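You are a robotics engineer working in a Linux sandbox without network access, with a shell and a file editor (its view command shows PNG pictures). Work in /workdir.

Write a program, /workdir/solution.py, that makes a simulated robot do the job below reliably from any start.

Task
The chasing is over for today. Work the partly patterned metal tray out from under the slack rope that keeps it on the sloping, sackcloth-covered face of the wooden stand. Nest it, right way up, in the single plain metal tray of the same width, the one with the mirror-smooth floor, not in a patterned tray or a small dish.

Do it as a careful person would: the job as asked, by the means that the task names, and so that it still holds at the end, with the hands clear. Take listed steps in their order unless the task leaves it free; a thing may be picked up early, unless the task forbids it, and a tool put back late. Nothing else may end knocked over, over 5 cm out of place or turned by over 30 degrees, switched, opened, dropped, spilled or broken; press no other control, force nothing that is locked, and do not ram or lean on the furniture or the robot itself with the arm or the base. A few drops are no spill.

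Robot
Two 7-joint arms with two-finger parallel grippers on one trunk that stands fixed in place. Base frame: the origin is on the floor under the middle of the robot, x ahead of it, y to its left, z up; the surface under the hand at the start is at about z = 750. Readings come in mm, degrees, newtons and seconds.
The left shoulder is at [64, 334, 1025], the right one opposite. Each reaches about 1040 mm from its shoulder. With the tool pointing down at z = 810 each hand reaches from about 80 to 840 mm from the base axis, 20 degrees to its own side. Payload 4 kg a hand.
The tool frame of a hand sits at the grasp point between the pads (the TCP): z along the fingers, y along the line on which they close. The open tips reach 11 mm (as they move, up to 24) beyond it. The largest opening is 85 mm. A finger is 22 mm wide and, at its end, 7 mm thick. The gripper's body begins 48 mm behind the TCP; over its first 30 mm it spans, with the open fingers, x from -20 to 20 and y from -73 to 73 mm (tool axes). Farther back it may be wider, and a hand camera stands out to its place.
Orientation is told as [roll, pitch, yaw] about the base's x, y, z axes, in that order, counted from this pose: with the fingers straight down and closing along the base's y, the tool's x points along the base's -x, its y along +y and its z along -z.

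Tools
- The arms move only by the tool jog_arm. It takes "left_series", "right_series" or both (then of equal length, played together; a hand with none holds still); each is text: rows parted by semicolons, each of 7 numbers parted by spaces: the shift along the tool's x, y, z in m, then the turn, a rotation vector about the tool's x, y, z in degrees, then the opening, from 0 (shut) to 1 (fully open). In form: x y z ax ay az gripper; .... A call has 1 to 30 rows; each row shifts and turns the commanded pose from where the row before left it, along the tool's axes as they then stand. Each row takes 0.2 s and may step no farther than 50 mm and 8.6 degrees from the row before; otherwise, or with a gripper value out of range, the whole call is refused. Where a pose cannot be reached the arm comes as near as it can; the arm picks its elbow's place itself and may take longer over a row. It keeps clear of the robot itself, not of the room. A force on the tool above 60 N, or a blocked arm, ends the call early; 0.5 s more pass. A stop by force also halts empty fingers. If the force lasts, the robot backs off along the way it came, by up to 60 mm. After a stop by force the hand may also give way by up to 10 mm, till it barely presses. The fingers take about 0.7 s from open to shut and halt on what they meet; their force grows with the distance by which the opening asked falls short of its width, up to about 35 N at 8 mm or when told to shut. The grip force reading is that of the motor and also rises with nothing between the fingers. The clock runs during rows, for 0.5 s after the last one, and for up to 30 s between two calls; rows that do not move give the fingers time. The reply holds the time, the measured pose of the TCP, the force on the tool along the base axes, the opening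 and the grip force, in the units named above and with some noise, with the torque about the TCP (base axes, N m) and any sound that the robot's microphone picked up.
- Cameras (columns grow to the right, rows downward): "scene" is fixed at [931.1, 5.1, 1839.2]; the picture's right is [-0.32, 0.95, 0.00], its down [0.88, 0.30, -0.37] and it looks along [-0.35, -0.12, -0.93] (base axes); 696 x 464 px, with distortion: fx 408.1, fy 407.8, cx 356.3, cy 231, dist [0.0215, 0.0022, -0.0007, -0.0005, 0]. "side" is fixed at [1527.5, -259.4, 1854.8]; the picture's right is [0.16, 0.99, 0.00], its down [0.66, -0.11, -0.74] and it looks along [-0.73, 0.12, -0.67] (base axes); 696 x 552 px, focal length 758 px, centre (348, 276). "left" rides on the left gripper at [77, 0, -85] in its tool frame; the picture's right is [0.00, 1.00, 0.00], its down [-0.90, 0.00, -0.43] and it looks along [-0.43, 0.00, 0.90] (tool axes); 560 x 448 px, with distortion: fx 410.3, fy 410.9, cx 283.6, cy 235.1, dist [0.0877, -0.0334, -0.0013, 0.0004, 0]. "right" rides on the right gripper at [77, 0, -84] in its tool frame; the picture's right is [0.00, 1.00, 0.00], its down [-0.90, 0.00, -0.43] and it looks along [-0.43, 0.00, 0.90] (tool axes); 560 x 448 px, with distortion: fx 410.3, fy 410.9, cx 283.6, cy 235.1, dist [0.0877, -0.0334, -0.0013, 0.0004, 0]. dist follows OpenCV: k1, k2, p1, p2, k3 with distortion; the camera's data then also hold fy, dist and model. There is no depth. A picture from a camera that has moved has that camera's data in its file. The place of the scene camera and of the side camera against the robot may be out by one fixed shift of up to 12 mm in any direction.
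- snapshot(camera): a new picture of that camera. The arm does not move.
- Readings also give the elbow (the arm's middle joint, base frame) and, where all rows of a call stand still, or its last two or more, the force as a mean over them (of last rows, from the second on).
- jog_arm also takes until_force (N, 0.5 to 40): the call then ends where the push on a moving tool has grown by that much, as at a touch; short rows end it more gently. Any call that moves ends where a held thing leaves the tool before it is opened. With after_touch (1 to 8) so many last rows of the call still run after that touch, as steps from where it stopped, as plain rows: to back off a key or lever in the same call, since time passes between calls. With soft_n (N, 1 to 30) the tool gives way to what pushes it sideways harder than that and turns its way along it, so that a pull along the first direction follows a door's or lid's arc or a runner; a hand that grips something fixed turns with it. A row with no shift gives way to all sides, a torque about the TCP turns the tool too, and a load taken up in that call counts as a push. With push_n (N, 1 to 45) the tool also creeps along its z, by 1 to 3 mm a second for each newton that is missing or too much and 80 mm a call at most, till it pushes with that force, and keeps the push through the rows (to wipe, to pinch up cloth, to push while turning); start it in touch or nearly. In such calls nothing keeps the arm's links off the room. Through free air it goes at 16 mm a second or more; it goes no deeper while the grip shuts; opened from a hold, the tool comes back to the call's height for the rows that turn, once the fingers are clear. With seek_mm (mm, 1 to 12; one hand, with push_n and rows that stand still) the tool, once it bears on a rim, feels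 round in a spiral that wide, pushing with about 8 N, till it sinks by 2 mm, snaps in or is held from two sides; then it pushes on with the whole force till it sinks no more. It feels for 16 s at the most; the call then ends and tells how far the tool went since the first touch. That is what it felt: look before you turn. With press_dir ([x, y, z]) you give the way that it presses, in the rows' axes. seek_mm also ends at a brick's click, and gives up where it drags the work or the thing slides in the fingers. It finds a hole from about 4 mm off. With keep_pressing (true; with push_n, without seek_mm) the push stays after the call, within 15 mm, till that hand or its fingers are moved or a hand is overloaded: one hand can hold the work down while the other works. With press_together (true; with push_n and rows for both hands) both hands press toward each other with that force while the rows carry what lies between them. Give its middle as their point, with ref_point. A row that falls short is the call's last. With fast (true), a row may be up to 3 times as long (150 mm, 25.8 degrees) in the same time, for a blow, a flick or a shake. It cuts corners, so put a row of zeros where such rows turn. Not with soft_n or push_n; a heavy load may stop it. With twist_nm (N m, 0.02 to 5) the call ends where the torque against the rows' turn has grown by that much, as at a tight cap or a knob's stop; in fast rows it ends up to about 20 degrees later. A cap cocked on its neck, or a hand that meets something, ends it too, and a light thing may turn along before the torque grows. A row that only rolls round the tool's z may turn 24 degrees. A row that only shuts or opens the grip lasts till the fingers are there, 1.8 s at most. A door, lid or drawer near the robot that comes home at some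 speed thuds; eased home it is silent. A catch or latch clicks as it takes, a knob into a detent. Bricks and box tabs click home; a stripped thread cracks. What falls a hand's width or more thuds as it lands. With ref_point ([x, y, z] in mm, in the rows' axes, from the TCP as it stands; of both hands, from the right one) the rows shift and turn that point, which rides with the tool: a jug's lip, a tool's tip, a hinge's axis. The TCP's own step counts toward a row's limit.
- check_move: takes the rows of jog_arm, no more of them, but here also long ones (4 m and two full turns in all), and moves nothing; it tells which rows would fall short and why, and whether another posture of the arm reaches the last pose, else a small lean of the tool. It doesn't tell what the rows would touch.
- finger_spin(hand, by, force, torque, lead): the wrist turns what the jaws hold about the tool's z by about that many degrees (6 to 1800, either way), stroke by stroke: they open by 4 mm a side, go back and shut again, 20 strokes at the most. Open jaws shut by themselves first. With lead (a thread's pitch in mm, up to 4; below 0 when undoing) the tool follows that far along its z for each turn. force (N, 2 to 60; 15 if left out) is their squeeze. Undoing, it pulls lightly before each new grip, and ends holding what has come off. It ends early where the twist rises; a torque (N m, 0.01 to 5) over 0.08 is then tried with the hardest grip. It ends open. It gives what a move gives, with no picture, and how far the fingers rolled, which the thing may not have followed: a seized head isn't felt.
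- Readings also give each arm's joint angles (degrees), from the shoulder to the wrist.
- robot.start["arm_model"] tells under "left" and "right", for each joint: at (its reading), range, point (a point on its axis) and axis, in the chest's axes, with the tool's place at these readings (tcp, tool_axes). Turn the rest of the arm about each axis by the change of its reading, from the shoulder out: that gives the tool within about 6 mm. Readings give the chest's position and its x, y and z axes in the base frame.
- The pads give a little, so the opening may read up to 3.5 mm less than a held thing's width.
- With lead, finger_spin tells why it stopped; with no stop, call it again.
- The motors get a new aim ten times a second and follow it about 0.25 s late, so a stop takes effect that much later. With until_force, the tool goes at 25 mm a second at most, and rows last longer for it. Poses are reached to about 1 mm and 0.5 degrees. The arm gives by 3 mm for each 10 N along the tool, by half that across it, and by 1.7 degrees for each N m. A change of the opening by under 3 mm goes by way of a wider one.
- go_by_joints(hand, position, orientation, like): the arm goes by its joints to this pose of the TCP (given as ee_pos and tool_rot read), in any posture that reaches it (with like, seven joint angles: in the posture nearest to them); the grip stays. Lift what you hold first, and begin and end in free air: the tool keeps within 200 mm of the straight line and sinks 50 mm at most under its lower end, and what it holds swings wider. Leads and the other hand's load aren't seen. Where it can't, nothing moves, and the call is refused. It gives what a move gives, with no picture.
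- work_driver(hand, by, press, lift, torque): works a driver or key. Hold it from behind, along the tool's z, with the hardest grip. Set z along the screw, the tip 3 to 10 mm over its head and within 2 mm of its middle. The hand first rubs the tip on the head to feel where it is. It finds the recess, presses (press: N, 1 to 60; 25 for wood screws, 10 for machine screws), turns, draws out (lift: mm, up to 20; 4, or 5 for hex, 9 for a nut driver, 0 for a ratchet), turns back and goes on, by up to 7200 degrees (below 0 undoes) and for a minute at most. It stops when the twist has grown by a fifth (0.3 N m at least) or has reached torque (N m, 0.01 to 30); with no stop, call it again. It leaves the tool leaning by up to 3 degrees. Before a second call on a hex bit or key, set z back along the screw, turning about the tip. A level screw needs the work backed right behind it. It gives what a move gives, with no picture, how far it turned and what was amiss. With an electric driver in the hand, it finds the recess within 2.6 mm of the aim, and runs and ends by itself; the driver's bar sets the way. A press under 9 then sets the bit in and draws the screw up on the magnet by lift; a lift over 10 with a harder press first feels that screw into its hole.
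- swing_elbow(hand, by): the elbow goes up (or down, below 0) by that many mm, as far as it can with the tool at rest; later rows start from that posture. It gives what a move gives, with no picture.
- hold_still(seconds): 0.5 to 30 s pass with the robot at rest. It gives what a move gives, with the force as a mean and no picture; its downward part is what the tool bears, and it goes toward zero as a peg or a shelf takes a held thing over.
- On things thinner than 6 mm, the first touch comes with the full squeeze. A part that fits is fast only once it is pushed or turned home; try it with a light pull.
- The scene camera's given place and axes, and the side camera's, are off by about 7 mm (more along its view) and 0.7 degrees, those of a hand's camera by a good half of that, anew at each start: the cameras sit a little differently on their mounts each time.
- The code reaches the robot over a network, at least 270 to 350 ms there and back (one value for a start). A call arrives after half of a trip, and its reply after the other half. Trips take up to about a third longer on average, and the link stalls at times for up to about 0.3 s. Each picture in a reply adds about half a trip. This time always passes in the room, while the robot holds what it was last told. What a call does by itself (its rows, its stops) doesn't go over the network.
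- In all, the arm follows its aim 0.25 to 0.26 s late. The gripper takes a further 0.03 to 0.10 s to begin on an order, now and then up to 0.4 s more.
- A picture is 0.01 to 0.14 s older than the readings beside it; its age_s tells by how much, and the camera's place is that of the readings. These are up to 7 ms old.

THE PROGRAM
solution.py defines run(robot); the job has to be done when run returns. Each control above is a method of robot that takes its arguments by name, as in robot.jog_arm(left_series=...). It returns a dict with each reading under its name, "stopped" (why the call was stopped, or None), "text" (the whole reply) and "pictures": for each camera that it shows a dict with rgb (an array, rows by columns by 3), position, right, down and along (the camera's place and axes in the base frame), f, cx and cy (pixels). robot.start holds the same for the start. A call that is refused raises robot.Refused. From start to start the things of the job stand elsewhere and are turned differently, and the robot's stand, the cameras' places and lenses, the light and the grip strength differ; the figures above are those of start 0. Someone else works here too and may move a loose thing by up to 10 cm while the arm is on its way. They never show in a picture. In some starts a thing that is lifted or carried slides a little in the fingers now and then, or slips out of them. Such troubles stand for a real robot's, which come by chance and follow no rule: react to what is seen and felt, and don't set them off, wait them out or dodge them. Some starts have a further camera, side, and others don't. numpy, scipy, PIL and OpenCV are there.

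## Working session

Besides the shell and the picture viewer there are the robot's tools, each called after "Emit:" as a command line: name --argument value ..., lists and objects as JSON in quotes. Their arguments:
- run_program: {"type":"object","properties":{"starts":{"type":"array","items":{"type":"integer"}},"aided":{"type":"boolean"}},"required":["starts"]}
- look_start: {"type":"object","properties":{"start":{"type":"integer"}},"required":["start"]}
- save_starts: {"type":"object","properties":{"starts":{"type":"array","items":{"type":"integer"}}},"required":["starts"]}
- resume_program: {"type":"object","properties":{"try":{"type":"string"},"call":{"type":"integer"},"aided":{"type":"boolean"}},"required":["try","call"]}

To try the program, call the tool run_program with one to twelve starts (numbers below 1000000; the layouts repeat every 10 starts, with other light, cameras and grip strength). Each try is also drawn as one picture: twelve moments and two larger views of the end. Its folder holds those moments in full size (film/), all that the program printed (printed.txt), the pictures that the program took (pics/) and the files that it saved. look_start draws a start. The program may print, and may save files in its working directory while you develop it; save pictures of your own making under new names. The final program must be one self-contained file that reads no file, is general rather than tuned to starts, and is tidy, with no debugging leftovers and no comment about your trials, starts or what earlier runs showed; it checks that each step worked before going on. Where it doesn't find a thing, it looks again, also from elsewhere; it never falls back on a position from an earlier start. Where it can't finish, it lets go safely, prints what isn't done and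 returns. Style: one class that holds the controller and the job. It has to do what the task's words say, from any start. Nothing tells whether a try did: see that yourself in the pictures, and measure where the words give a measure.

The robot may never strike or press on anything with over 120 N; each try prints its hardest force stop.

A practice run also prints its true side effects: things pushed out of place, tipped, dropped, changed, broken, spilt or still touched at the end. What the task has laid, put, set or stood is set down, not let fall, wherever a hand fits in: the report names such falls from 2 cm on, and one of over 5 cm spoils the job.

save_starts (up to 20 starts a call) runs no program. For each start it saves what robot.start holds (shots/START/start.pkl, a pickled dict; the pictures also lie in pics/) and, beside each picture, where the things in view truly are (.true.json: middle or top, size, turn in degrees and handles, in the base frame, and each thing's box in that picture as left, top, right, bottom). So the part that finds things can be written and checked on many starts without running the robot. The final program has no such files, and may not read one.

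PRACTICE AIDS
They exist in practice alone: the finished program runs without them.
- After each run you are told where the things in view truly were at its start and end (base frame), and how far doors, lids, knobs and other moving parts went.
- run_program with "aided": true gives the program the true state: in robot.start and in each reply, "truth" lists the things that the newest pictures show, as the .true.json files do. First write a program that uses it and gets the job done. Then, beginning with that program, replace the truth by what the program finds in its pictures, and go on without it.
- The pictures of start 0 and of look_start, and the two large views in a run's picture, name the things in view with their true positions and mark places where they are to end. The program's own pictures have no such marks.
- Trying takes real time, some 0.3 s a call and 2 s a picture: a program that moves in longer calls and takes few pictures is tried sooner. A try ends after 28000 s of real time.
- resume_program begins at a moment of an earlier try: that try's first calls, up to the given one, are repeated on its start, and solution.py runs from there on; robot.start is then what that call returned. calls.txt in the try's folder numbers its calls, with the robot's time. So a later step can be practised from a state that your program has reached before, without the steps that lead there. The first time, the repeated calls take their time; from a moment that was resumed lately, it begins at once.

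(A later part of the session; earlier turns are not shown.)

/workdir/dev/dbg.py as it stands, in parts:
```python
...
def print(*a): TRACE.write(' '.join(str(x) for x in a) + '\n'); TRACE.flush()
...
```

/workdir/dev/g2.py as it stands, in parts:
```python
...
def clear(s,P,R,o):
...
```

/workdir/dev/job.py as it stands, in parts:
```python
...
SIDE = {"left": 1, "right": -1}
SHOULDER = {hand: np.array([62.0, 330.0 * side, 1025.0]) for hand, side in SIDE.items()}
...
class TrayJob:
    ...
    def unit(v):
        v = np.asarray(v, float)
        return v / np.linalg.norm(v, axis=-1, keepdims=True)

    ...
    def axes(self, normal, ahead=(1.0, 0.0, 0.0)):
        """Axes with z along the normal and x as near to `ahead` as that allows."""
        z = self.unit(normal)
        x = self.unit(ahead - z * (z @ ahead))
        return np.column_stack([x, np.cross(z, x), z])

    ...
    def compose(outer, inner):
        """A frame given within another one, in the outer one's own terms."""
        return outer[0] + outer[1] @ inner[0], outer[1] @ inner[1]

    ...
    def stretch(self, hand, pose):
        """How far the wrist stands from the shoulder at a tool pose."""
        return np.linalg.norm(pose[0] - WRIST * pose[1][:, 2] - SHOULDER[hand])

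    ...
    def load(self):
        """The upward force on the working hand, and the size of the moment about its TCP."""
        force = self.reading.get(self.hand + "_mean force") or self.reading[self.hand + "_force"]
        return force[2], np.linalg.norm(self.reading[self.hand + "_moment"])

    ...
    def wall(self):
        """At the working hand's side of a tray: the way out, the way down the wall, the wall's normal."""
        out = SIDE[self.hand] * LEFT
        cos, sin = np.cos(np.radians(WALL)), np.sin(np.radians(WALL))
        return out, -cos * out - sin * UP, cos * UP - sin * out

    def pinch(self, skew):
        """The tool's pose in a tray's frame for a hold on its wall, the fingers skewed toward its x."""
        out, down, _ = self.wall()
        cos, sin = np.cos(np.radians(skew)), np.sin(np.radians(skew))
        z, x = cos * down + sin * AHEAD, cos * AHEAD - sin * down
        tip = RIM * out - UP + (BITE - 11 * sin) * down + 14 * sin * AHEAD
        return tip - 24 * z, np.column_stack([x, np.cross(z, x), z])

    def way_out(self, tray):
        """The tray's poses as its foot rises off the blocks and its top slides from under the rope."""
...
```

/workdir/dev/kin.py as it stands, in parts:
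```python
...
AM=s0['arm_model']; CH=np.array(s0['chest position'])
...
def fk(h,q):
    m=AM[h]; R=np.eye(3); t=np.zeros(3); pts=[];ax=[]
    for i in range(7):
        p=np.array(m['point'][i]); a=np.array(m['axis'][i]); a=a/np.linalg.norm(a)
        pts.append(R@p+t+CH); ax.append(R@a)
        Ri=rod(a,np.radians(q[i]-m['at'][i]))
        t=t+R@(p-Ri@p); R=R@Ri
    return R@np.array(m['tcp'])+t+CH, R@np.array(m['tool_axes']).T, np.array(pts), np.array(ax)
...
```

```bash
cd /workdir/dev; cat p3_move.py p4_job.py dbg.py ex5.py
```

```text
    # ------------------------------------------------------------------ moving

    def pose(self, hand):
        """The measured pose of a hand."""
        turned = Rotation.from_euler("xyz", self.reading[hand + "_tool_rot"], degrees=True)
        return np.array(self.reading[hand + "_ee_pos"], float), turned.as_matrix() @ TOOL_DOWN

    @staticmethod
    def compose(outer, inner):
        """A frame given within another one, in the outer one's own terms."""
        return outer[0] + outer[1] @ inner[0], outer[1] @ inner[1]

    @staticmethod
    def invert(frame):
        return -frame[1].T @ frame[0], frame[1].T

    @staticmethod
    def legs(path, step, turn):
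        """Cuts a path into legs of frames that set off and end gently, one frame for each row."""
        places = np.array([place for place, _ in path])
        turns = Rotation.from_matrix([axes for _, axes in path])
        costs = np.maximum(np.linalg.norm(np.diff(places, axis=0), axis=1) / step,
                           np.degrees((turns[:-1].inv() * turns[1:]).magnitude()) / turn)
        marks = np.r_[0, np.cumsum(costs + 1e-6)]
        ends = np.linspace(0, marks[-1], int(marks[-1] // 17) + 2)
        for first, last in zip(ends, ends[1:]):
            phase = np.linspace(0, np.pi, int(np.ceil((last - first) * np.pi / 2)) + 1)[1:]
            at = np.minimum(first + (last - first) * (1 - np.cos(phase)) / 2, marks[-1])
            yield list(zip(np.column_stack([np.interp(at, marks, column) for column in places.T]),
                           Slerp(marks, turns)(at).as_matrix()))

    @staticmethod
    def series(start, frames, grip):
        """The text of the rows that lead from `start` through the frames."""
        rows = []
        for frame in frames:
            shift = start[1].T @ (frame[0] - start[0]) / 1000
            spin = Rotation.from_matrix(start[1].T @ frame[1]).as_rotvec(degrees=True)
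            rows.append(" ".join(f"{value:.6f}" for value in (*shift, *spin, grip)))
            start = frame
        return ";".join(rows)

    def move(self, hand, path, step=45.0, turn=8.0, grip=None, hold=None, **options):
        """Leads a hand through the poses of a path, or the tray that it has by the given hold.

        Returns why it was stopped, or None.
        """
        hold = hold or (np.zeros(3), np.eye(3))
        if grip is not None:
            self.grip[hand] = grip
        start = self.pose(hand)
        for leg in self.legs([self.compose(start, self.invert(hold)), *path], step, turn):
            frames = [self.compose(frame, hold) for frame in leg + leg[-1:] * 2]
            rows = self.series(start, frames, self.grip[hand])
            self.reading = self.robot.jog_arm(**{hand + "_series": rows}, **options)
            if self.reading["stopped"]:
                break
            start = frames[-1]
        return self.reading["stopped"]

    def set_grip(self, hand, opening):
        self.grip[hand] = opening
        self.reading = self.robot.jog_arm(**{hand + "_series": ";".join([f"0 0 0 0 0 0 {opening}"] * 4)})

    def travel(self, hand, pose, like=None):
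        """Takes an empty hand to a pose in free air, by its joints if a posture is wished or needed."""
        if like is None:
            self.move(hand, [pose])
            if self.is_at(hand, pose):
                return True
        orientation = Rotation.from_matrix(pose[1] @ TOOL_DOWN).as_euler("xyz", degrees=True)
        try:
            self.reading = self.robot.go_by_joints(hand=hand, position=pose[0].tolist(),
                                                   orientation=orientation.tolist(), like=like or ELBOW_UP)
        except self.robot.Refused:
            self.move(hand, [pose])
        return self.is_at(hand, pose)

    def is_at(self, hand, pose):
        place, axes = self.pose(hand)
        return (np.linalg.norm(place - pose[0]) < 20
                and Rotation.from_matrix(axes.T @ pose[1]).magnitude() < np.radians(5))

    def stretch(self, hand, pose):
        """How far the wrist stands from the shoulder at a tool pose."""
        return np.linalg.norm(pose[0] - WRIST * pose[1][:, 2] - SHOULDER[hand])

    def gaze(self, eye, target, down):
        """The tool pose that puts a hand's camera at `eye`, looking at the target."""
        axes = self.axes(target - eye, down) @ self.turn(-90 * UP) @ CAMERA[1].T
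        return eye - axes @ CAMERA[0], axes

    def look(self, camera):
        """A new view; a hand's first few with open fingers also serve to calibrate its camera."""
        picture = self.robot.snapshot(camera=camera)["pictures"][camera]
        if camera not in SIDE:
            return self.make_view(picture)
        view = self.make_view(picture, camera)
        if view["opening"] > 83 and len(self.open_views[camera]) < 4:
            self.open_views[camera].append(view)
            self.calibrate(self.open_views[camera])
        return self.remount(view, self.mount[camera])

    def load(self):
        """The upward force on the working hand, and the size of the moment about its TCP."""
        force = self.reading.get(self.hand + "_mean force") or self.reading[self.hand + "_force"]
        return force[2], np.linalg.norm(self.reading[self.hand + "_moment"])

    # ------------------------------------------------------------------ looking for the trays

    def search_views(self, spots):
        """Sets of views to search: from where the cameras are, then from above each spot."""
        yield [self.look(camera) for camera in self.cameras]
        for spot in spots:
            hand = "left" if spot[1] > 0 else "right"
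            eye = np.array([min(spot[0] - 100, 520), 0.8 * spot[1], 1400.0])
            self.travel(hand, self.gaze(eye, np.array(spot, float), SHOULDER[hand] - eye), ELBOW_UP)
            yield [self.look(hand), self.look("scene")]
        self.stand_ready()

    def stand_ready(self):
        for hand, side in SIDE.items():
            self.travel(hand, (np.array([380.0, 340.0 * side, 1250.0]), TOOL_DOWN))

    def find_plain_tray(self):
        """The tray on the table whose floor is smooth."""
        level = TABLE + DEPTH + 4
        for views in self.search_views([(x, y, level) for x in (450, 750) for y in (-350, 350)]):
            found = [(self.roughness(view, tray), tray) for view in views
                     for support, tray in self.spot_trays(view, [UP], [250, -800, level - 18],
                                                          [950, 800, level + 25], 6, 1.0) if support > 0.68]
            roughness, tray = min(found, key=lambda item: item[0], default=(np.inf, None))
            if roughness < 1.5:
                return tray
        raise RuntimeError("the plain tray was not found")

    def find_sloping_trays(self):
        """Guesses at the tray that lies on the stand's sloping face, likeliest first."""
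        normals = [n for n in self.tilts(self.turn(30 * LEFT)[:, 2], 32, 8) if 17 < self.angle(n, UP) < 43]
        for views in self.search_views([(850, y, 1020) for y in (-200, 200)]):
            for view in views:
                found = self.spot_trays(view, normals, [600, -550, 900], [1050, 550, 1150])
                if found and found[0][0] > 0.7:
                    yield found[0][1]

    def measure_work_tray(self, guess):
        """The tray's pose from two near looks of the working hand, or None if it isn't there."""
        views = []
        for offset, like in (((-200, 130, 380), ELBOW_UP), ((-90, 250, 250), None)):
            eye = guess[0] + np.multiply(offset, [1, SIDE[self.hand], 1])
            self.travel(self.hand, self.gaze(eye, guess[0], SHOULDER[self.hand] - eye), like)
            views.append(self.look(self.hand))
            found = self.spot_trays(views[-1], self.tilts(guess[1][:, 2], 8, 4), guess[0] - 120, guess[0] + 120, 5)
            if not found or found[0][0] < 0.55:
                return None
            if len(views) == 1 or np.linalg.norm(found[0][1][0] - guess[0]) > 25:
                views, guess = views[-1:], found[0][1]
        views = [self.remount(view, self.mount[self.hand]) for view in views]
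        place, axes = tray = self.fit_rim(views, guess, (4, 3, 2, 1.5, 1, 1))
        if min(self.support(view, tray) for view in views) < 0.5:
            return None
        return place, self.axes(axes[:, 2])

    def watch(self):
        """Puts the free hand beside the plain tray, out of the way, with its camera on it."""
        eye = self.plain[0] + [-60, 340 * SIDE[self.watcher], 400]
        if not self.travel(self.watcher, self.gaze(eye, self.plain[0], AHEAD + 0.5 * UP)):
            raise RuntimeError("the free hand could not be put aside")

    def measure_plain_tray(self):
        """Finds the plain tray anew, near where it last was."""
        for camera in (self.watcher, *self.cameras):
            view = self.look(camera)
            span = np.array([150, 150, 20])
            found = [tray for support, tray in self.spot_trays(view, [UP], self.plain[0] - span,
                                                               self.plain[0] + span, 5, 1.5)
                     if support > 0.55 and not 2.5 < self.roughness(view, tray) < np.inf]
            if found:
                self.plain = self.on_table(view, found[0])
                return
        raise RuntimeError("the plain tray was not found again")

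    def on_table(self, view, tray):
        """A tray's pose from one view, steadied by the height at which it has to lie."""
        place = tray[0] - view["place"]
        place = view["place"] + place * (TABLE + DEPTH + 4 - view["place"][2]) / place[2]
        return self.fit_rim([view], (place, self.axes(UP)), (3, 2, 1.5, 1, 1), np.array([30, 30, 0.5]), 1.0)

    # ------------------------------------------------------------------ the hold

    def wall(self):
        """At the working hand's side of a tray: the way out, the way down the wall, the wall's normal."""
        out = SIDE[self.hand] * LEFT
        cos, sin = np.cos(np.radians(WALL)), np.sin(np.radians(WALL))
        return out, -cos * out - sin * UP, cos * UP - sin * out

    def pinch(self, skew):
        """The tool's pose in a tray's frame for a hold on its wall, the fingers skewed toward its x."""
        out, down, _ = self.wall()
        cos, sin = np.cos(np.radians(skew)), np.sin(np.radians(skew))
        z, x = cos * down + sin * AHEAD, cos * AHEAD - sin * down
        tip = RIM * out - UP + (BITE - 11 * sin) * down + 14 * sin * AHEAD
        return tip - 24 * z, np.column_stack([x, np.cross(z, x), z])

    def way_out(self, tray):
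        """The tray's poses as its foot rises off the blocks and its top slides from under the rope."""
        pivot = np.array([-FLOOR, 0, -DEPTH])
        path = []
        for tilt, slide, lift in ((5, 0, 1), (10, 0, 2), (12, 15, 3), (12, 40, 4), (16, 42, 30), (22, 20, 70)):
            axes = self.turn(-tilt * LEFT)
            path.append(self.compose(tray, (pivot - axes @ pivot + [slide, 0, lift], axes)))
        return path

    def choose_hold(self, tray, hands):
        """Picks the first hand that reaches the tray, and the least skew with which it does."""
        for self.hand in hands:
            for skew in range(50, 66):
                hold = self.pinch(skew)
                if all(self.stretch(self.hand, self.compose(pose, hold)) < REACH
                       for pose in (tray, *self.way_out(tray))):
                    self.watcher = "left" if self.hand == "right" else "right"
                    return hold
        raise RuntimeError("the tray is out of reach")

    def take(self, tray, hold):
        """Slips the fingers over the tray's wall and shuts them. Tells whether they have it."""
        out, down, normal = self.wall()

        def at(offset):
            return self.compose(tray, (hold[0] + offset, hold[1]))

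        above, before = at(-32 * down + 20 * UP - 25 * AHEAD), at(-32 * down + 3 * normal)
        self.move(self.hand, [above], grip=0.2)
        if not self.move(self.hand, [before, at(-8 * down + 3 * normal)], step=5, until_force=5):
            self.move(self.hand, [at(10 * down + 3 * normal)], step=2, until_force=3)
            offset = self.compose(self.invert(tray), self.pose(self.hand))[0] - hold[0]
            print("OFFSET", offset @ down, offset @ normal)
            if offset @ down > -6:
                self.move(self.hand, [at(offset + UP - 3 * out)], step=2)
                self.set_grip(self.hand, 0.0)
                if 1.5 < self.reading[self.hand + "_gripper_width"] < 9:
                    self.hold = self.compose(self.invert(tray), self.pose(self.hand))
                    self.trail = [tray]
                    return True
                self.set_grip(self.hand, 0.2)
        self.move(self.hand, [before, above], step=10)
        self.set_grip(self.hand, 1.0)
        return False

    def carry(self, path, step, turn, **options):
        self.trail += path
        return self.move(self.hand, path, step, turn, hold=self.hold, **options)

    def has_tray(self):
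        return self.reading[self.hand + "_gripper_width"] > 1.5 and self.load()[1] > 0.12

    def hanging(self, x, y, lowest, yaw, hang):
        """The pose of a tray that hangs from the hand, which eases the pinch, with its lowest point given."""
        cos, sin = np.cos(np.radians(hang)), np.sin(np.radians(hang))
        axes = self.turn(yaw * UP) @ self.turn(SIDE[self.hand] * hang * AHEAD)
        return np.array([x, y, lowest + max(RIM * sin, FLOOR * sin + DEPTH * cos)]), axes

    def nesting_yaw(self):
        """The tray's turn at the plain tray that keeps the wrist clear of the shoulder."""
        for yaw in -SIDE[self.hand] * np.arange(-30, 85, 5):
            tool = self.compose((self.plain[0], self.turn(yaw * UP)), self.hold)
            wrist = tool[0] - WRIST * tool[1][:, 2]
            if self.stretch(self.hand, tool) > 420 and wrist[0] > 280:
                break
        return yaw

    def landing(self, yaw, hang):
        """The tray's pose on its way down, its far side just over the plain tray's far wall."""
        out = self.wall()[0]
        pivot = -FLOOR * out - DEPTH * UP
        axes = self.turn(SIDE[self.hand] * hang * AHEAD)
        nest = self.plain[0], self.axes(self.plain[1][:, 2], self.turn(yaw * UP)[:, 0])
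        return self.compose(nest, (pivot - axes @ pivot + (2 + 0.65 * hang) * out + (5 + 0.4 * hang) * UP, axes))

    # ------------------------------------------------------------------ the job

    def do_job(self):
        self.stand_ready()
        self.plain = self.find_plain_tray()
        hands = sorted(SIDE, key=lambda hand: -SIDE[hand] * self.plain[0][1])
        for guess in self.find_sloping_trays():
            self.choose_hold((guess[0], self.axes(guess[1][:, 2])), hands)
            self.stand = self.measure_work_tray(guess)
            if self.stand:
                break
        self.watch()
        self.measure_plain_tray()
        print("EST", self.stand[0] - 14 * self.stand[1][:, 2], self.plain[0] - 14 * UP)
        if not self.take(self.stand, self.choose_hold(self.stand, [self.hand])):
            raise RuntimeError("no hold")
        path = self.way_out(self.stand)
        self.carry(path[:4], 5, 2, until_force=15)
        self.carry(path[4:], 10, 2)
        self.look(self.hand)
        x, y, z = self.stand[0]
        aside = self.plain[0][1] - y
        self.carry([self.hanging(x - 30, y + 0.4 * aside, z + 100, 0, 25)], 20, 3)
        self.look(self.hand); self.look("scene")
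        yaw = self.nesting_yaw()
        back = min(self.plain[0][0], x - 220 - RIM - 45)
        self.carry([self.hanging(x - 220, y + 0.85 * aside, z + 170, 0, 35),
                    self.hanging(back, y + aside, z + 160, yaw / 2, 35)], 30, 3)
        self.measure_plain_tray()
        yaw = self.nesting_yaw()
        place, axes = self.landing(yaw, 30)
        self.carry([(np.array([min(back, place[0]), place[1], place[2] + 150]), axes), (place + 70 * UP, axes)], 25, 3)
        self.look(self.watcher); self.look(self.hand)
        self.carry([(place + 8 * UP, axes)], 10, 2)
        self.look(self.watcher)
        for _ in range(4):
            tilt = self.angle(self.compose(self.pose(self.hand), self.invert(self.hold))[1][:, 2], self.plain[1][:, 2])
            path = [self.landing(yaw, hang) for hang in (20, 10, 0) if hang < tilt - 2 or hang == 0]
            if not self.carry(path, 3, 1, until_force=4) or self.load()[0] > 1.5:
                break
        self.look(self.watcher)
        out, _, normal = (self.landing(yaw, 0)[1] @ v for v in self.wall())
        place, axes = self.pose(self.hand)
        self.move(self.hand, [(place + 4 * normal, axes)], step=2)
        self.set_grip(self.hand, 0.13)
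        self.look(self.watcher)
        self.move(self.hand, [(place + 4 * normal + 35 * (out + 0.5 * UP), axes)], step=4)
        self.hold = None
        self.move(self.hand, [(place + 70 * out + 170 * UP, axes)], grip=1.0)
        self.look(self.watcher); self.look(self.hand)


import pickle, traceback
np.set_printoptions(precision=1, suppress=True, linewidth=220)
TRACE = open('trace.txt', 'w')
def print(*a): TRACE.write(' '.join(str(x) for x in a) + '\n'); TRACE.flush()
class Spy:
    """Development only: logs every call."""
    def __init__(s, robot):
        s.r = robot; s.start = robot.start; s.Refused = robot.Refused; s.h = 'right'; s.log = [('0', None, robot.start)]; s.n = 0; s.last = robot.start; s.seen = None
    def __getattr__(s, name):
        f = getattr(s.r, name)
        def call(**kw):
            fn = [x.name for x in traceback.extract_stack()[:-1] if x.name not in ('move', 'look', '<listcomp>', 'carry')][-1]
            try: r = f(**kw)
            except s.Refused as e:
                print('REFUSED', name, fn, e); raise
            s.n += name != 'check_move'
            if name == 'snapshot':
                r2 = dict(s.last); r2.update(r); s.log.append(('%d %s' % (s.n, fn), kw['camera'], r2))
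                tr = [(t['name'][:5], t['centre'], t['tilt']) for t in r.get('truth', []) if t['name'][:5] in ('part-', 'plain')]
                print('#%d %s %s' % (s.n, fn, kw['camera']), tr if tr != s.seen else ''); s.seen = tr
            elif name == 'check_move':
                print('   check', r['text'][:300])
            else:
                s.last = r
                hs = [h for h in SIDE if h + '_series' in kw or kw.get('hand') == h] or [s.h]
                s.h = h = hs[0]
                I = lambda k: np.round(r[h + k]).astype(int).tolist()
                print('#%d %s %s %s t%.0f' % (s.n, fn, name[:2], h[0], r['t']), I('_ee_pos'), I('_tool_rot'), r.get(h + '_mean force') or r[h + '_force'], 'M%.2f' % np.linalg.norm(r[h + '_moment']), r[h + '_gripper_width'], r[h + '_grip_force'], I('_joint angles'), (r['stopped'] or '')[:90],
                      ' '.join(l[:200] for l in r['text'].split('\n') if any(w in l.lower() for w in ('sound', 'short', 'heard', 'thud'))))
            return r
        return call
def run(robot):
    spy = Spy(robot)
    try: TrayJob(spy).do_job()
    except Exception: print(traceback.format_exc()); raise
    finally: pickle.dump(spy.log, open('log.pkl', 'wb'))
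class Ex(TrayJob):
    def rel(s, tag):
        T = [t for t in s.robot.r.snapshot(camera='scene')['truth'] if t['name'].startswith('part')]
        if not T: return print('   gone')
        P = s.pose(s.hand); d = np.array(T[0]['centre']) - P[0]
        out, down, normal = s.wall()
        d = s.hold[1] @ (P[1].T @ d) + s.hold[0] + 14 * UP
        r = s.reading; h = s.hand
        print('REL %-6s t%.1f d(u,in,n)' % (tag, r['t']), d * [1, -SIDE[h], 1], 'dist %.0f' % np.linalg.norm(np.array(T[0]['centre']) - P[0]), 'tilt', T[0]['tilt'], 'w', r[h + '_gripper_width'], 'gf', r[h + '_grip_force'], 'Fz %.1f M %.2f' % s.load(), (r['stopped'] or '')[:60])
    def do_job(s):
        T = s.robot.start['truth']; n = s.unit([.486, .123, .865])
        s.stand = np.array([t for t in T if t['name'].startswith('part')][0]['centre']) + 14 * n, s.axes(n)
        s.stand_ready()
        hold = s.choose_hold(s.stand, ['right', 'left']); h = s.hand; c = s.stand[0]
        eye = c + [-200, SIDE[h] * 130, 380]; s.travel(h, s.gaze(eye, c, SHOULDER[h] - eye), ELBOW_UP)
        eye = c + [-90, SIDE[h] * 250, 250]; s.travel(h, s.gaze(eye, c, SHOULDER[h] - eye))
        s.take(s.stand, hold); s.rel('shut')
        path = s.way_out(s.stand)
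        s.carry(path[:2], 5, 2); s.rel('tilt')
        s.carry(path[2:4], 5, 2); s.rel('slide')
        s.carry(path[4:5], 10, 2); s.rel('30')
        s.carry(path[5:], 10, 2); s.rel('70')
        x, y, z = c; side = SIDE[h]
        s.carry([s.hanging(x - 50, y + side * 60, z + 90, 0, 30)], 20, 4); s.rel('B')
        s.carry([s.hanging(x - 220, y + side * 140, z + 150, 0, 50)], 30, 4); s.rel('C')
        for k in range(3):
            s.carry([s.hanging(450, side * 200, 1100, 0, 60)], 30, 4); s.rel('D')
            s.carry([s.hanging(450, side * 250, 900, -side * 30, 60)], 30, 4); s.rel('E')
TrayJob = Ex
```

```bash
cd /workdir; ls runs | tail -40; cat runs/008_start3/trace.txt; cat runs/008_start8/trace.txt | head -30; ls runs/008_start3 runs/008_start3/film
```

```text
003_start0
004_start20
005_start0
006_start0
006_start1
006_start16
006_start2
006_start4
006_start5
007_start1
007_start16
007_start2
007_start4
008_start10
008_start16
008_start2
008_start3
008_start4
008_start7
008_start8
008_start9
#1 travel jo l t4 [379, 341, 1249] [0, 0, 0] [0.13, 0.29, 0.01] M0.02 85.0 0.0 [-46, 8, -54, 64, 7, 112, 175]  
#2 travel jo r t7 [380, -339, 1250] [0, 0, 0] [0.32, -0.17, 0.31] M0.03 85.3 0.2 [109, -10, 95, 67, 11, 112, 171]  
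#3 travel go r t16 [715, -169, 1302] [-16, 55, -176] [-0.2, 1.0, 1.2] M0.04 85.3 0.1 [-1, 16, -12, 67, -14, 42, 9]  
#4 travel jo r t19 [798, -239, 1196] [-54, 37, 158] [-0.35, 0.21, -0.4] M0.04 85.3 0.1 [-22, 37, -23, 60, -42, 50, 23]  
#5 take jo r t22 [883, -219, 1101] [-35, 16, 144] [-0.09, 0.07, 0.07] M0.01 16.6 0.1 [1, 63, 7, 2, -26, 82, -35]  
#6 take jo r t27 [890, -211, 1050] [-33, 14, 144] [1.2, 1.1, 1.5] M0.09 16.4 0.1 [4, 66, 81, 4, -98, 82, -34] stopped in row 16 (right hand): the force on the tool changed by as much as was asked; the 
#7 take jo r t30 [882, -220, 1101] [-35, 16, 144] [0.05, -0.15, 0.13] M0.02 16.7 0.1 [3, 63, 87, 3, -105, 84, -35]  
#8 set_grip jo r t32 [882, -220, 1101] [-35, 16, 144] [-0.11, 0.1, 0.06] M0.02 85.1 0.0 [3, 63, 87, 3, -105, 84, -35]  
Traceback (most recent call last):
  File "solution.py", line 695, in run
    try: TrayJob(spy).do_job()
         ~~~~~~~~~~~~~~~~~~~^^
  File "solution.py", line 714, in do_job
    s.take(s.stand, hold); s.rel('shut')
                           ~~~~~^^^^^^^^
  File "solution.py", line 704, in rel
    d = s.hold[1] @ (P[1].T @ d) + s.hold[0] + 14 * UP
        ~~~~~~^^^
TypeError: 'NoneType' object is not subscriptable

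#1 travel jo l t4 [381, 340, 1250] [0, 0, 0] [-0.02, 0.17, -0.21] M0.01 85.1 0.1 [-44, 8, -52, 63, 6, 112, 175]  
#2 travel jo r t6 [379, -341, 1248] [0, 0, 0] [-0.03, -0.53, 0.2] M0.04 85.3 0.1 [-59, 21, -94, 64, 24, 116, 156]  
#3 travel go r t14 [715, -169, 1302] [-16, 55, -175] [-0.9, 0.2, 1.0] M0.03 85.3 0.1 [-2, 16, -14, 67, -12, 43, 8]  
#4 travel jo r t17 [800, -239, 1194] [-54, 37, 158] [-0.05, 0.1, -0.44] M0.04 85.3 0.0 [-22, 37, -24, 60, -42, 49, 24]  
#5 take jo r t20 [881, -220, 1102] [-35, 15, 143] [-0.14, -0.05, 0.0] M0.03 17.5 0.1 [1, 63, 4, 2, -23, 82, -35]  
#6 take jo r t24 [890, -211, 1051] [-33, 14, 144] [0.1, 0.8, 2.0] M0.05 17.3 0.2 [4, 66, 75, 5, -92, 82, -34] stopped in row 16 (right hand): the force on the tool changed by as much as was asked; the 
#7 take jo r t28 [881, -219, 1102] [-35, 16, 144] [-0.29, 0.16, 0.06] M0.03 17.5 0.0 [3, 63, 75, 3, -93, 84, -34]  
#8 set_grip jo r t30 [881, -219, 1102] [-35, 16, 144] [-0.17, 0.16, -0.11] M0.02 85.3 0.0 [3, 63, 75, 3, -93, 84, -34]  
Traceback (most recent call last):
  File "solution.py", line 695, in run
    try: TrayJob(spy).do_job()
         ~~~~~~~~~~~~~~~~~~~^^
  File "solution.py", line 714, in do_job
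    s.take(s.stand, hold); s.rel('shut')
                           ~~~~~^^^^^^^^
  File "solution.py", line 704, in rel
    d = s.hold[1] @ (P[1].T @ d) + s.hold[0] + 14 * UP
        ~~~~~~^^^
TypeError: 'NoneType' object is not subscriptable

runs/008_start3:
calls.txt
film
film.png
log.pkl
pics
printed.txt
solution.py
trace.txt

runs/008_start3/film:
00_0s.png
01_7s.png
02_7s.png
03_16s.png
04_16s.png
05_22s.png
06_22s.png
07_30s.png
08_30s.png
09_33s.png
10_33s.png
11_33s.png
```

```bash
cd /workdir; for s in 2 4 7 16; do echo == $s; grep REL runs/008_start$s/trace.txt; done; cat dev/g2.py dev/common.py dev/z2.py dev/kin.py
```

```text
== 2
REL shut   t32.3 d(u,in,n) [1.7 1.  1.1] dist 135 tilt 30 w 3.5 gf 24.6 Fz -0.0 M 0.06 
REL tilt   t35.7 d(u,in,n) [ 2.1  1.  -0. ] dist 135 tilt 20 w 3.5 gf 25.0 Fz -3.7 M 0.49 
REL slide  t40.0 d(u,in,n) [ 1.3  0.6 -1.9] dist 135 tilt 19 w 4.3 gf 24.7 Fz -3.6 M 0.53 
REL 30     t43.0 d(u,in,n) [ 1.6  0.8 -2.4] dist 135 tilt 16 w 4.3 gf 24.9 Fz -4.2 M 0.55 
REL 70     t46.5 d(u,in,n) [ 2.3  2.8 -5.9] dist 137 tilt 12 w 4.4 gf 25.2 Fz -4.0 M 0.52 
REL B      t50.5 d(u,in,n) [ 0.4  8.3 -7.4] dist 143 tilt 31 w 4.2 gf 24.8 Fz -4.1 M 0.42 
REL C      t54.4 d(u,in,n) [  1.6  14.2 -11.2] dist 149 tilt 51 w 3.4 gf 24.4 Fz -3.8 M 0.30 
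REL D      t58.3 d(u,in,n) [  0.8  13.8 -10.4] dist 149 tilt 61 w 3.4 gf 24.4 Fz -3.8 M 0.19 
REL E      t62.3 d(u,in,n) [  0.8  13.9 -10.9] dist 149 tilt 61 w 3.4 gf 24.4 Fz -3.8 M 0.21 
REL D      t66.4 d(u,in,n) [  0.5  18.8 -15.9] dist 155 tilt 61 w 2.9 gf 24.1 Fz -3.9 M 0.14 
REL E      t70.5 d(u,in,n) [  1.2  19.1 -26.8] dist 157 tilt 65 w 2.9 gf 24.8 Fz -4.3 M 0.14 
REL D      t74.6 d(u,in,n) [  2.7  18.8 -27.5] dist 157 tilt 65 w 2.9 gf 24.1 Fz -3.8 M 0.11 
REL E      t78.7 d(u,in,n) [  2.1  18.2 -46.3] dist 162 tilt 72 w 2.9 gf 23.3 Fz -4.2 M 0.06 
== 4
REL shut   t38.6 d(u,in,n) [1.5 3.1 1.5] dist 135 tilt 29 w 3.5 gf 27.5 Fz 0.1 M 0.33 
REL tilt   t42.0 d(u,in,n) [1.2 2.6 0.4] dist 135 tilt 19 w 3.5 gf 27.7 Fz -3.5 M 0.48 
REL slide  t46.5 d(u,in,n) [1.4 2.4 0.7] dist 135 tilt 18 w 3.5 gf 27.5 Fz -3.6 M 0.55 
REL 30     t49.4 d(u,in,n) [ 1.   2.5 -0.1] dist 135 tilt 14 w 3.5 gf 27.4 Fz -4.1 M 0.56 
REL 70     t53.0 d(u,in,n) [0.6 2.8 0.5] dist 135 tilt 9 w 3.5 gf 27.9 Fz -4.0 M 0.52 
REL B      t57.9 d(u,in,n) [ 0.7  4.6 -1.8] dist 137 tilt 30 w 3.5 gf 26.8 Fz -4.1 M 0.45 
REL C      t61.9 d(u,in,n) [ 1.2  5.3 -1.2] dist 138 tilt 51 w 3.5 gf 27.3 Fz -3.8 M 0.31 
REL D      t66.9 d(u,in,n) [-0.   7.5 -2.7] dist 140 tilt 60 w 3.5 gf 27.1 Fz -4.2 M 0.18 
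REL E      t71.0 d(u,in,n) [ 0.2  9.  -4.4] dist 142 tilt 61 w 3.5 gf 27.4 Fz -4.0 M 0.17 
REL D      t75.1 d(u,in,n) [ 0.7  8.9 -4.2] dist 142 tilt 60 w 3.5 gf 27.4 Fz -4.2 M 0.19 
REL E      t79.3 d(u,in,n) [-0.5 13.9 -8.8] dist 147 tilt 61 w 3.5 gf 26.9 Fz -4.1 M 0.20 
REL D      t83.5 d(u,in,n) [ 0.1 13.8 -8. ] dist 147 tilt 60 w 3.5 gf 27.4 Fz -3.9 M 0.21 
REL E      t87.7 d(u,in,n) [-0.1 14.3 -8.3] dist 147 tilt 60 w 3.5 gf 26.7 Fz -3.6 M 0.19 
== 7
REL shut   t34.9 d(u,in,n) [1.7 1.  1.1] dist 135 tilt 30 w 3.6 gf 30.7 Fz 0.0 M 0.14 
REL tilt   t38.4 d(u,in,n) [1.3 1.4 0.2] dist 136 tilt 20 w 3.6 gf 30.3 Fz -4.4 M 0.56 
REL slide  t42.9 d(u,in,n) [0.7 1.1 0.3] dist 135 tilt 19 w 3.6 gf 30.5 Fz -4.2 M 0.54 
REL 30     t46.0 d(u,in,n) [1.8 1.1 0.1] dist 135 tilt 15 w 3.6 gf 31.4 Fz -4.0 M 0.50 
REL 70     t49.9 d(u,in,n) [ 1.   1.4 -0.6] dist 136 tilt 11 w 3.6 gf 31.2 Fz -4.0 M 0.54 
REL B      t54.1 d(u,in,n) [1.1 0.9 0.2] dist 135 tilt 31 w 3.6 gf 30.2 Fz -3.8 M 0.44 
REL C      t58.4 d(u,in,n) [ 0.3  5.1 -3.6] dist 140 tilt 51 w 3.6 gf 29.9 Fz -3.9 M 0.30 
REL D      t62.5 d(u,in,n) [ 0.1  5.1 -4.1] dist 140 tilt 61 w 3.6 gf 30.0 Fz -4.0 M 0.26 
REL E      t67.0 d(u,in,n) [-0.1  5.6 -3.7] dist 140 tilt 61 w 3.6 gf 30.7 Fz -4.0 M 0.21 
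REL D      t71.2 d(u,in,n) [-0.3  5.9 -3.8] dist 140 tilt 61 w 3.6 gf 29.7 Fz -4.0 M 0.22 
REL E      t75.8 d(u,in,n) [ 0.3  5.9 -3. ] dist 140 tilt 61 w 3.6 gf 30.4 Fz -4.3 M 0.22 
REL D      t80.2 d(u,in,n) [ 0.6  5.6 -2.9] dist 140 tilt 61 w 3.6 gf 30.5 Fz -4.2 M 0.21 
REL E      t84.7 d(u,in,n) [ 0.3 13.1 -8.8] dist 148 tilt 61 w 3.6 gf 29.8 Fz -4.1 M 0.22 
== 16
REL shut   t33.1 d(u,in,n) [1.7 1.  1.1] dist 135 tilt 29 w 4.1 gf 25.0 Fz 0.1 M 0.29 
REL tilt   t36.6 d(u,in,n) [ 1.5 -0.4 -0.2] dist 133 tilt 20 w 4.1 gf 24.5 Fz -4.2 M 0.56 
REL slide  t41.0 d(u,in,n) [ 6.   3.8 -2.6] dist 138 tilt 18 w 4.1 gf 24.2 Fz -3.2 M 0.46 
REL 30     t44.0 d(u,in,n) [ 6.8  4.1 -5.4] dist 139 tilt 15 w 4.1 gf 24.9 Fz -4.1 M 0.51 
REL 70     t47.9 d(u,in,n) [ 6.6  4.2 -6.7] dist 139 tilt 12 w 4.6 gf 24.7 Fz -4.3 M 0.56 
REL B      t52.1 d(u,in,n) [ 6.9  7.2 -7. ] dist 142 tilt 32 w 4.0 gf 24.3 Fz -4.1 M 0.44 
REL C      t56.8 d(u,in,n) [ 5.3 10.7 -7.8] dist 145 tilt 51 w 3.6 gf 24.6 Fz -4.0 M 0.28 
REL D      t61.5 d(u,in,n) [ 4.  11.  -7.8] dist 146 tilt 60 w 3.6 gf 24.6 Fz -3.8 M 0.22 
REL E      t65.6 d(u,in,n) [ 4.6 11.4 -7.9] dist 146 tilt 61 w 3.6 gf 24.7 Fz -4.0 M 0.22 
REL D      t69.7 d(u,in,n) [  5.1  13.3 -10.4] dist 148 tilt 61 w 3.6 gf 24.1 Fz -4.0 M 0.24 
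REL E      t73.8 d(u,in,n) [  3.9  13.7 -10. ] dist 149 tilt 60 w 3.6 gf 24.2 Fz -4.2 M 0.19 
REL D      t78.0 d(u,in,n) [  3.7  19.5 -17. ] dist 155 tilt 62 w 3.2 gf 23.7 Fz -4.2 M 0.22 
REL E      t82.1 d(u,in,n) [  3.2  19.1 -18.2] dist 155 tilt 62 w 3.2 gf 24.1 Fz -4.1 M 0.18 
from common import *
from base import *
np.set_printoptions(precision=1,suppress=True,linewidth=200)
n=unit([.488,.148,.86]); F=frame(n)
AL=np.radians(42)
def grasp(s,phi,psi,depth):
    ph,ps=np.radians([phi,psi])
    r=np.array([-np.cos(ph),s*np.sin(ph),0]); t=np.array([np.sin(ph),s*np.cos(ph),0]); N=np.array([0,0,1.])
    w=-np.cos(AL)*r-np.sin(AL)*N
    z=np.cos(ps)*w+np.sin(ps)*t; x=-np.sin(ps)*w+np.cos(ps)*t
    R=np.array([x,np.cross(z,x),z]).T
    return 145*r+depth*w-10*z,R
def box(x,y,z,k=4):
    return np.array(np.meshgrid(np.linspace(-x,x,3),np.linspace(*y,3),np.linspace(*z,k))).reshape(3,-1).T
def gripper(o):
    g=o/2; pts=[box(11,(g,g+7),(-13,24),6),box(13,(g+5,g+18),(-25,-5))]
    for a in np.linspace(0,1,6): pts.append(box(8,(g+22+a*(35-g*.7),g+32+a*(30-g*.7)),(-20-a*40,-16-a*40),2))
    pts.append(box(20,(g+5,g+20),(-50,-22))); pts.append(box(20,(0,62),(-80,-55)));pts.append(box(38,(0,40),(-142,-80)))
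    p=np.vstack(pts); p=np.vstack([p,p*[1,-1,1]])
    return p
def seg(P,a,b):
    a=np.array(a,float);d=np.array(b)-a; t=np.clip((P-a)@d/(d@d),0,1); return np.linalg.norm(P-a-np.outer(t,d),axis=1)
def clear(s,P,R,o):
    G=gripper(o)@R.T+P
    if s<0: rope=[(-127,-92,2),(-78,-158,-27),(160,-515,-315)]
    else: rope=[(-127,92,2),(-92,135,-27),(105,370,-175)]
    dr=min(seg(G,a,b).min() for a,b in zip(rope,rope[1:]))-4
    dn=seg(G,(-119.5,92*s,-30),(-119.5,92*s,12)).min()-3
    e=(-G[:,1]-(160+.1*(G[:,0]+78))) if s<0 else (G[:,1]-132)
    db=np.hypot(np.maximum(e,0),np.maximum(G[:,2]+30,0))+np.minimum(0,np.maximum(e,G[:,2]+30))
    return dr,dn,db.min()
def out(P,R,tilt,slide):
    T=rot([0,1,0],-tilt); pv=np.array([-113,0,-30.])
    return T@(P-pv)+pv+[slide,0,3],T@R
if __name__=='__main__':
  for s,ys in((-1,[(887,-266),(887,-66),(887,-16),(887,34),(837,-16)]),(1,[(887,234),(887,34),(887,-16),(887,-66),(837,-16)])):
    sh=np.array([62,330*s,1025.])
    for phi in(90,):
        for psi in(40,50,57,62,67):
            P,R=grasp(s,phi,psi,12)
            d=[]
            for x,y in ys:
                c=np.array([x,y,1020])+15*n
                d.append([int(np.linalg.norm(c+F@(p-309.5*r[:,2])-sh)) for p,r in((P-40*R[:,2],R),(P,R),out(P,R,12,35))])
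            print(s,phi,psi,np.array(clear(s,P,R,16)),d)
import pickle, json, numpy as np, cv2
from PIL import Image
def load(n):
    s=pickle.load(open(f'/workdir/shots/{n}/start.pkl','rb'))
    t=json.load(open(f'/workdir/shots/{n}/pics/000_scene.true.json'))
    return s,t
def save(name,img): Image.fromarray(np.ascontiguousarray(img)).save('/workdir/view/'+name)
def grid(ims,cols):
    h=max(i.shape[0] for i in ims); w=max(i.shape[1] for i in ims)
    rows=(len(ims)+cols-1)//cols
    o=np.zeros((rows*h,cols*w,3),np.uint8)
    for k,i in enumerate(ims):
        o[k//cols*h:k//cols*h+i.shape[0],k%cols*w:k%cols*w+i.shape[1]]=i
    return o
def proj(p,P):
    P=np.atleast_2d(np.asarray(P,float))
    R=np.array([p['right'],p['down'],p['along']],float)
    q=(P-np.array(p['position']))@R.T
    x,y=q[:,0]/q[:,2],q[:,1]/q[:,2]
    d=p.get('dist')
    if d is not None:
        k1,k2,p1,p2,k3=d
        r2=x*x+y*y; k=1+k1*r2+k2*r2*r2+k3*r2**3
        x,y=x*k+2*p1*x*y+p2*(r2+2*x*x), y*k+p1*(r2+2*y*y)+2*p2*x*y
    return np.stack([p['f']*x+p['cx'],p.get('fy',p['f'])*y+p['cy']],1)
def crop(p,P,half,scale):
    u,v=proj(p,P)[0]
    M=np.array([[scale,0,(half-u)*scale],[0,scale,(half-v)*scale]])
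    return cv2.warpAffine(p['rgb'],M,(int(2*half*scale),int(2*half*scale)),flags=cv2.INTER_CUBIC)
def ray(p,uv):
    uv=np.atleast_2d(np.asarray(uv,float))
    K=np.array([[p['f'],0,p['cx']],[0,p.get('fy',p['f']),p['cy']],[0,0,1]])
    d=p.get('dist'); d=np.zeros(5) if d is None else np.array(d,float)
    xy=cv2.undistortPoints(uv.reshape(-1,1,2),K,d).reshape(-1,2)
    R=np.array([p['right'],p['down'],p['along']],float)
    r=np.c_[xy,np.ones(len(xy))]@R
    return r/np.linalg.norm(r,axis=1)[:,None]
def tri(obs):
    A=np.zeros((3,3));b=np.zeros(3)
    for p,uv in obs:
        r=ray(p,uv)[0]; M=np.eye(3)-np.outer(r,r); A+=M; b+=M@np.array(p['position'])
    X=np.linalg.solve(A,b)
    return X,[np.round(np.linalg.norm(proj(p,X)[0]-uv),1) for p,uv in obs]
def frame(n):
    n=np.array(n,float);n/=np.linalg.norm(n); u=np.array([1.,0,0]);u-=n*(u@n);u/=np.linalg.norm(u); return np.array([u,np.cross(n,u),n]).T
def circ(c,n,r,k=120):
    F=frame(n);a=np.linspace(0,2*np.pi,k,endpoint=False)
    return c+r*(np.outer(np.cos(a),F[:,0])+np.outer(np.sin(a),F[:,1]))
def draw(p,curves,s=2,gamma=1,cols=[(0,255,0),(0,255,255),(255,0,255),(255,255,0),(0,128,255)]):
    im=(255*(p['rgb']/255.)**gamma).astype(np.uint8)
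    im=cv2.resize(im,None,fx=s,fy=s,interpolation=cv2.INTER_CUBIC)
    for k,c in enumerate(curves):
        c=np.atleast_2d(c); c=c[(c-p['position'])@np.array(p['along'])>20]
        if len(c)==0: continue
        for u,v in proj(p,c):
            if abs(u)<3000 and abs(v)<3000: cv2.circle(im,(int(round((u+.5)*s-.5)),int(round((v+.5)*s-.5))),1,cols[k%len(cols)],-1)
    return im
from common import *
import sys
ims=[]
for spec in sys.argv[2:]:
    d,ks=spec.split(':'); L=pickle.load(open('/workdir/runs/%s/log.pkl'%d,'rb'))
    for t,c,r in L:
        if c and t.split()[0] in ks.split(','):
            im=(255*(r['pictures'][c]['rgb']/255.)**.7).astype(np.uint8); cv2.putText(im,'%s %s'%(d,t),(5,18),0,.55,(0,255,0),2); ims.append(im)
save('a.png',grid(ims,int(sys.argv[1])))
import numpy as np
from scipy.spatial.transform import Rotation as Rot
from common import load
s0,_=load(0)
AM=s0['arm_model']; CH=np.array(s0['chest position'])
R0=np.diag([-1.,1,-1])
def rpy2R(r): return Rot.from_euler('xyz',r,degrees=True).as_matrix()@R0
def R2rpy(R): return Rot.from_matrix(R@R0.T).as_euler('xyz',degrees=True)
def rod(a,t):
    K=np.array([[0,-a[2],a[1]],[a[2],0,-a[0]],[-a[1],a[0],0]])
    return np.eye(3)+np.sin(t)*K+(1-np.cos(t))*K@K
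def fk(h,q):
    m=AM[h]; R=np.eye(3); t=np.zeros(3); pts=[];ax=[]
    for i in range(7):
        p=np.array(m['point'][i]); a=np.array(m['axis'][i]); a=a/np.linalg.norm(a)
        pts.append(R@p+t+CH); ax.append(R@a)
        Ri=rod(a,np.radians(q[i]-m['at'][i]))
        t=t+R@(p-Ri@p); R=R@Ri
    return R@np.array(m['tcp'])+t+CH, R@np.array(m['tool_axes']).T, np.array(pts), np.array(ax)
def ik(h,P,R,q0,it=80):
    q=np.array(q0,float); rg=np.array(AM[h]['range'])
    for _ in range(it):
        p,Rc,pts,ax=fk(h,q)
        e=np.r_[(P-p)/300,Rot.from_matrix(R@Rc.T).as_rotvec()]
        if np.linalg.norm(e)<1e-4: break
        J=np.vstack([np.cross(ax,p-pts).T/300,ax.T])
        d=J.T@np.linalg.solve(J@J.T+1e-3*np.eye(6),e)
        d=np.degrees(d); d*=min(1,15/np.abs(d).max())
        q=np.clip(q+d,rg[:,0],rg[:,1])
    return q,np.linalg.norm(e[:3])*300,np.degrees(np.linalg.norm(e[3:]))
if __name__=='__main__':
    for h in AM:
        p,R,pts,ax=fk(h,AM[h]['at']); print(h,p,np.linalg.norm(np.diff(np.vstack([pts,p]),axis=0),axis=1))
        q=np.array(AM[h]['at']);q[3]=2
        p,R,pts,ax=fk(h,q); print(np.linalg.norm(pts[5]-pts[1]))
    for n in range(20):
        s,_=load(n); print(n,s['left_joint angles'],s['right_joint angles'],s['left_tool_rot'],s['right_tool_rot'])
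```

```bash
cd /workdir; cat runs/008_start3/calls.txt | cut -c1-600; python3 - <<'E'
import pickle
L=pickle.load(open('runs/008_start3/log.pkl','rb'))
print(L[0][2]['truth'])
E
```

```text
1 4.2 s jog_arm
2 7.2 s jog_arm
3 16.5 s go_by_joints
4 19.1 s jog_arm
5 22.3 s jog_arm
6 26.8 s jog_arm
7 30.1 s jog_arm
8 32.4 s jog_arm
9 32.8 s snapshot
[{'name': 'part-chased metal tray', 'centre': [887.0, -66.0, 1020.0], 'size': [291.0, 291.0, 30.0], 'yaw': 90.0, 'tilt': 30, 'foot_top_z': [916.0, 1123.0]}, {'name': 'plain metal tray', 'centre': [442.0, -178.0, 768.0], 'size': [291.0, 291.0, 30.0], 'yaw': 154.0, 'tilt': 1, 'foot_top_z': [748.0, 788.0]}]
```

View /workdir/runs/008_start3/film/06_22s.png

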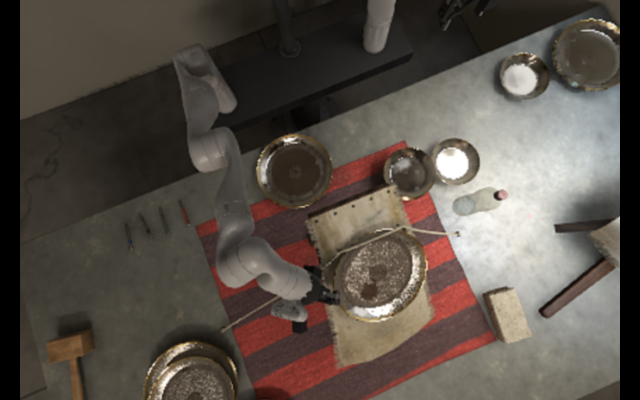

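View /workdir/shots/3/pics/000_side.png

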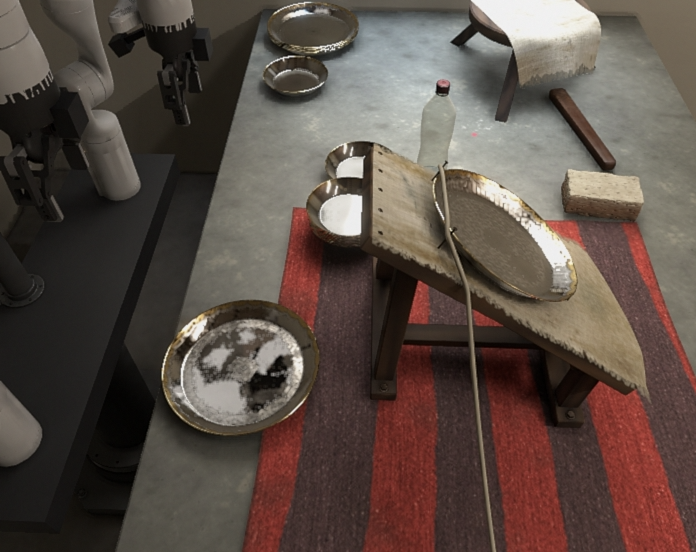

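```bash
cd /workdir/dev; cat > g5.py <<'E'
from kin import *
from job import *
import g2
np.set_printoptions(precision=1,suppress=True,linewidth=220)
print(AM['right']['range'])
for j4 in (0,2,5,10,15,20,30):
    q=np.array(AM['right']['at']);q[3]=j4
    p,R,pts,ax=fk('right',q); print(j4, np.linalg.norm(p-309.5*R[:,2]-SHOULDER['right']), pts[1], np.linalg.norm(pts[5]-pts[1]))
class Rb: start=s0
J=TrayJob(Rb)
n=J.unit([.486,.123,.865])
L=[(887,-16,-286),(887,-266,-375),(837,-16,-128),(887,-66,-178),(887,234,47),(837,-116,-245),(887,34,-185),(837,-16,-276),(887,-66,-188),(837,-16,-240)]
for x,y,py in sorted(set(L)):
    tray=np.array([x,y,1020.])+14*n,J.axes(n)
    for h in SIDE:
        J.hand=h; out,down,normal=J.wall(); row=[]
        for skew in (45,50,55,60,65):
            hold=J.pinch(skew)
            at=lambda o: J.compose(tray,(hold[0]+o,hold[1]))
            row.append([int(J.stretch(h,p)) for p in (at(-32*down+3*normal),at(0*down))]+[int(max(J.stretch(h,J.compose(p,hold)) for p in J.way_out(tray)))])
        if row[-1][1]<730: print(x,y,py,h,row)
for h in SIDE:
    J.hand=h; out,down,normal=J.wall()
    for skew in (45,50,55,60,65):
        hold=J.pinch(skew)
        print(h,skew,np.array(g2.clear(SIDE[h],hold[0]+3*normal,hold[1],17)),np.array(g2.clear(SIDE[h],hold[0]+3*normal-32*down,hold[1],17)))
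E
python3 g5.py
```

```text
[[-175.0, 175.0], [-126.0, 126.0], [-175.0, 175.0], [2.0, 145.0], [-175.0, 175.0], [-117.0, 117.0], [-175.0, 175.0]]
0 734.9851174905589 [  65.2 -329.1 1024.8] 735.3184114600667
2 735.0114288865943 [  65.2 -329.1 1024.8] 735.2969688664372
5 734.6399836789853 [  65.2 -329.1 1024.8] 734.8537573868786
10 732.9260324772163 [  65.2 -329.1 1024.8] 733.0199643340707
15 729.84673497335 [  65.2 -329.1 1024.8] 729.8207467438841
20 725.4083322952675 [  65.2 -329.1 1024.8] 725.2625902077931
30 712.4930008924355 [  65.2 -329.1 1024.8] 712.1092325107032
837 -116 -245 left [[703, 691, 685], [683, 671, 666], [664, 653, 649], [647, 637, 634], [632, 623, 622]]
837 -116 -245 right [[734, 713, 707], [710, 689, 682], [686, 665, 658], [662, 642, 635], [639, 619, 614]]
837 -16 -276 left [[698, 682, 676], [675, 660, 654], [654, 639, 634], [634, 619, 615], [615, 601, 599]]
837 -16 -276 right [[732, 712, 706], [709, 690, 683], [687, 669, 661], [666, 649, 641], [646, 629, 623]]
837 -16 -240 left [[698, 682, 676], [675, 660, 654], [654, 639, 634], [634, 619, 615], [615, 601, 599]]
837 -16 -240 right [[732, 712, 706], [709, 690, 683], [687, 669, 661], [666, 649, 641], [646, 629, 623]]
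837 -16 -128 left [[698, 682, 676], [675, 660, 654], [654, 639, 634], [634, 619, 615], [615, 601, 599]]
837 -16 -128 right [[732, 712, 706], [709, 690, 683], [687, 669, 661], [666, 649, 641], [646, 629, 623]]
887 -266 -375 left [[782, 775, 770], [766, 759, 755], [751, 745, 742], [738, 734, 732], [728, 724, 724]]
887 -266 -375 right [[807, 784, 778], [781, 757, 751], [754, 731, 725], [728, 705, 699], [702, 679, 675]]
887 -66 -188 left [[746, 732, 727], [725, 711, 706], [705, 691, 687], [686, 673, 670], [668, 657, 656]]
887 -66 -188 right [[777, 757, 751], [753, 734, 727], [730, 711, 704], [708, 689, 683], [686, 668, 663]]
887 -66 -178 left [[746, 732, 727], [725, 711, 706], [705, 691, 687], [686, 673, 670], [668, 657, 656]]
887 -66 -178 right [[777, 757, 751], [753, 734, 727], [730, 711, 704], [708, 689, 683], [686, 668, 663]]
887 -16 -286 left [[746, 730, 724], [723, 708, 702], [701, 686, 682], [681, 667, 663], [662, 649, 647]]
887 -16 -286 right [[777, 759, 752], [755, 736, 729], [733, 715, 708], [711, 694, 688], [691, 675, 669]]
887 34 -185 left [[748, 731, 725], [725, 707, 702], [702, 685, 680], [680, 664, 660], [660, 644, 643]]
887 34 -185 right [[781, 763, 757], [759, 742, 735], [738, 722, 715], [719, 703, 696], [700, 685, 679]]
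887 234 47 left [[791, 768, 762], [764, 742, 736], [738, 715, 710], [712, 690, 685], [687, 665, 662]]
left 45 [26.8 59.3 -0.4] [51.9 88.9 31.1]
left 50 [21.9 50.7 -0.4] [49.1 80.1 31.1]
left 55 [16.8 42.2 -0.4] [46.4 71.2 31.1]
left 60 [11.8 34.  -0.4] [41.9 62.4 31.1]
left 65 [ 7.1 26.2 -0.4] [36.  53.6 31.1]
right 45 [18.  59.3 -0.4] [46.2 88.9 21. ]
right 50 [12.6 50.7 -0.4] [43.5 80.1 21. ]
right 55 [ 7.1 42.2 -0.4] [38.6 71.2 21. ]
right 60 [ 2.2 34.  -0.6] [32.6 62.4 21. ]
right 65 [ 1.2 26.2 -2.7] [26.5 53.6 20.3]
```

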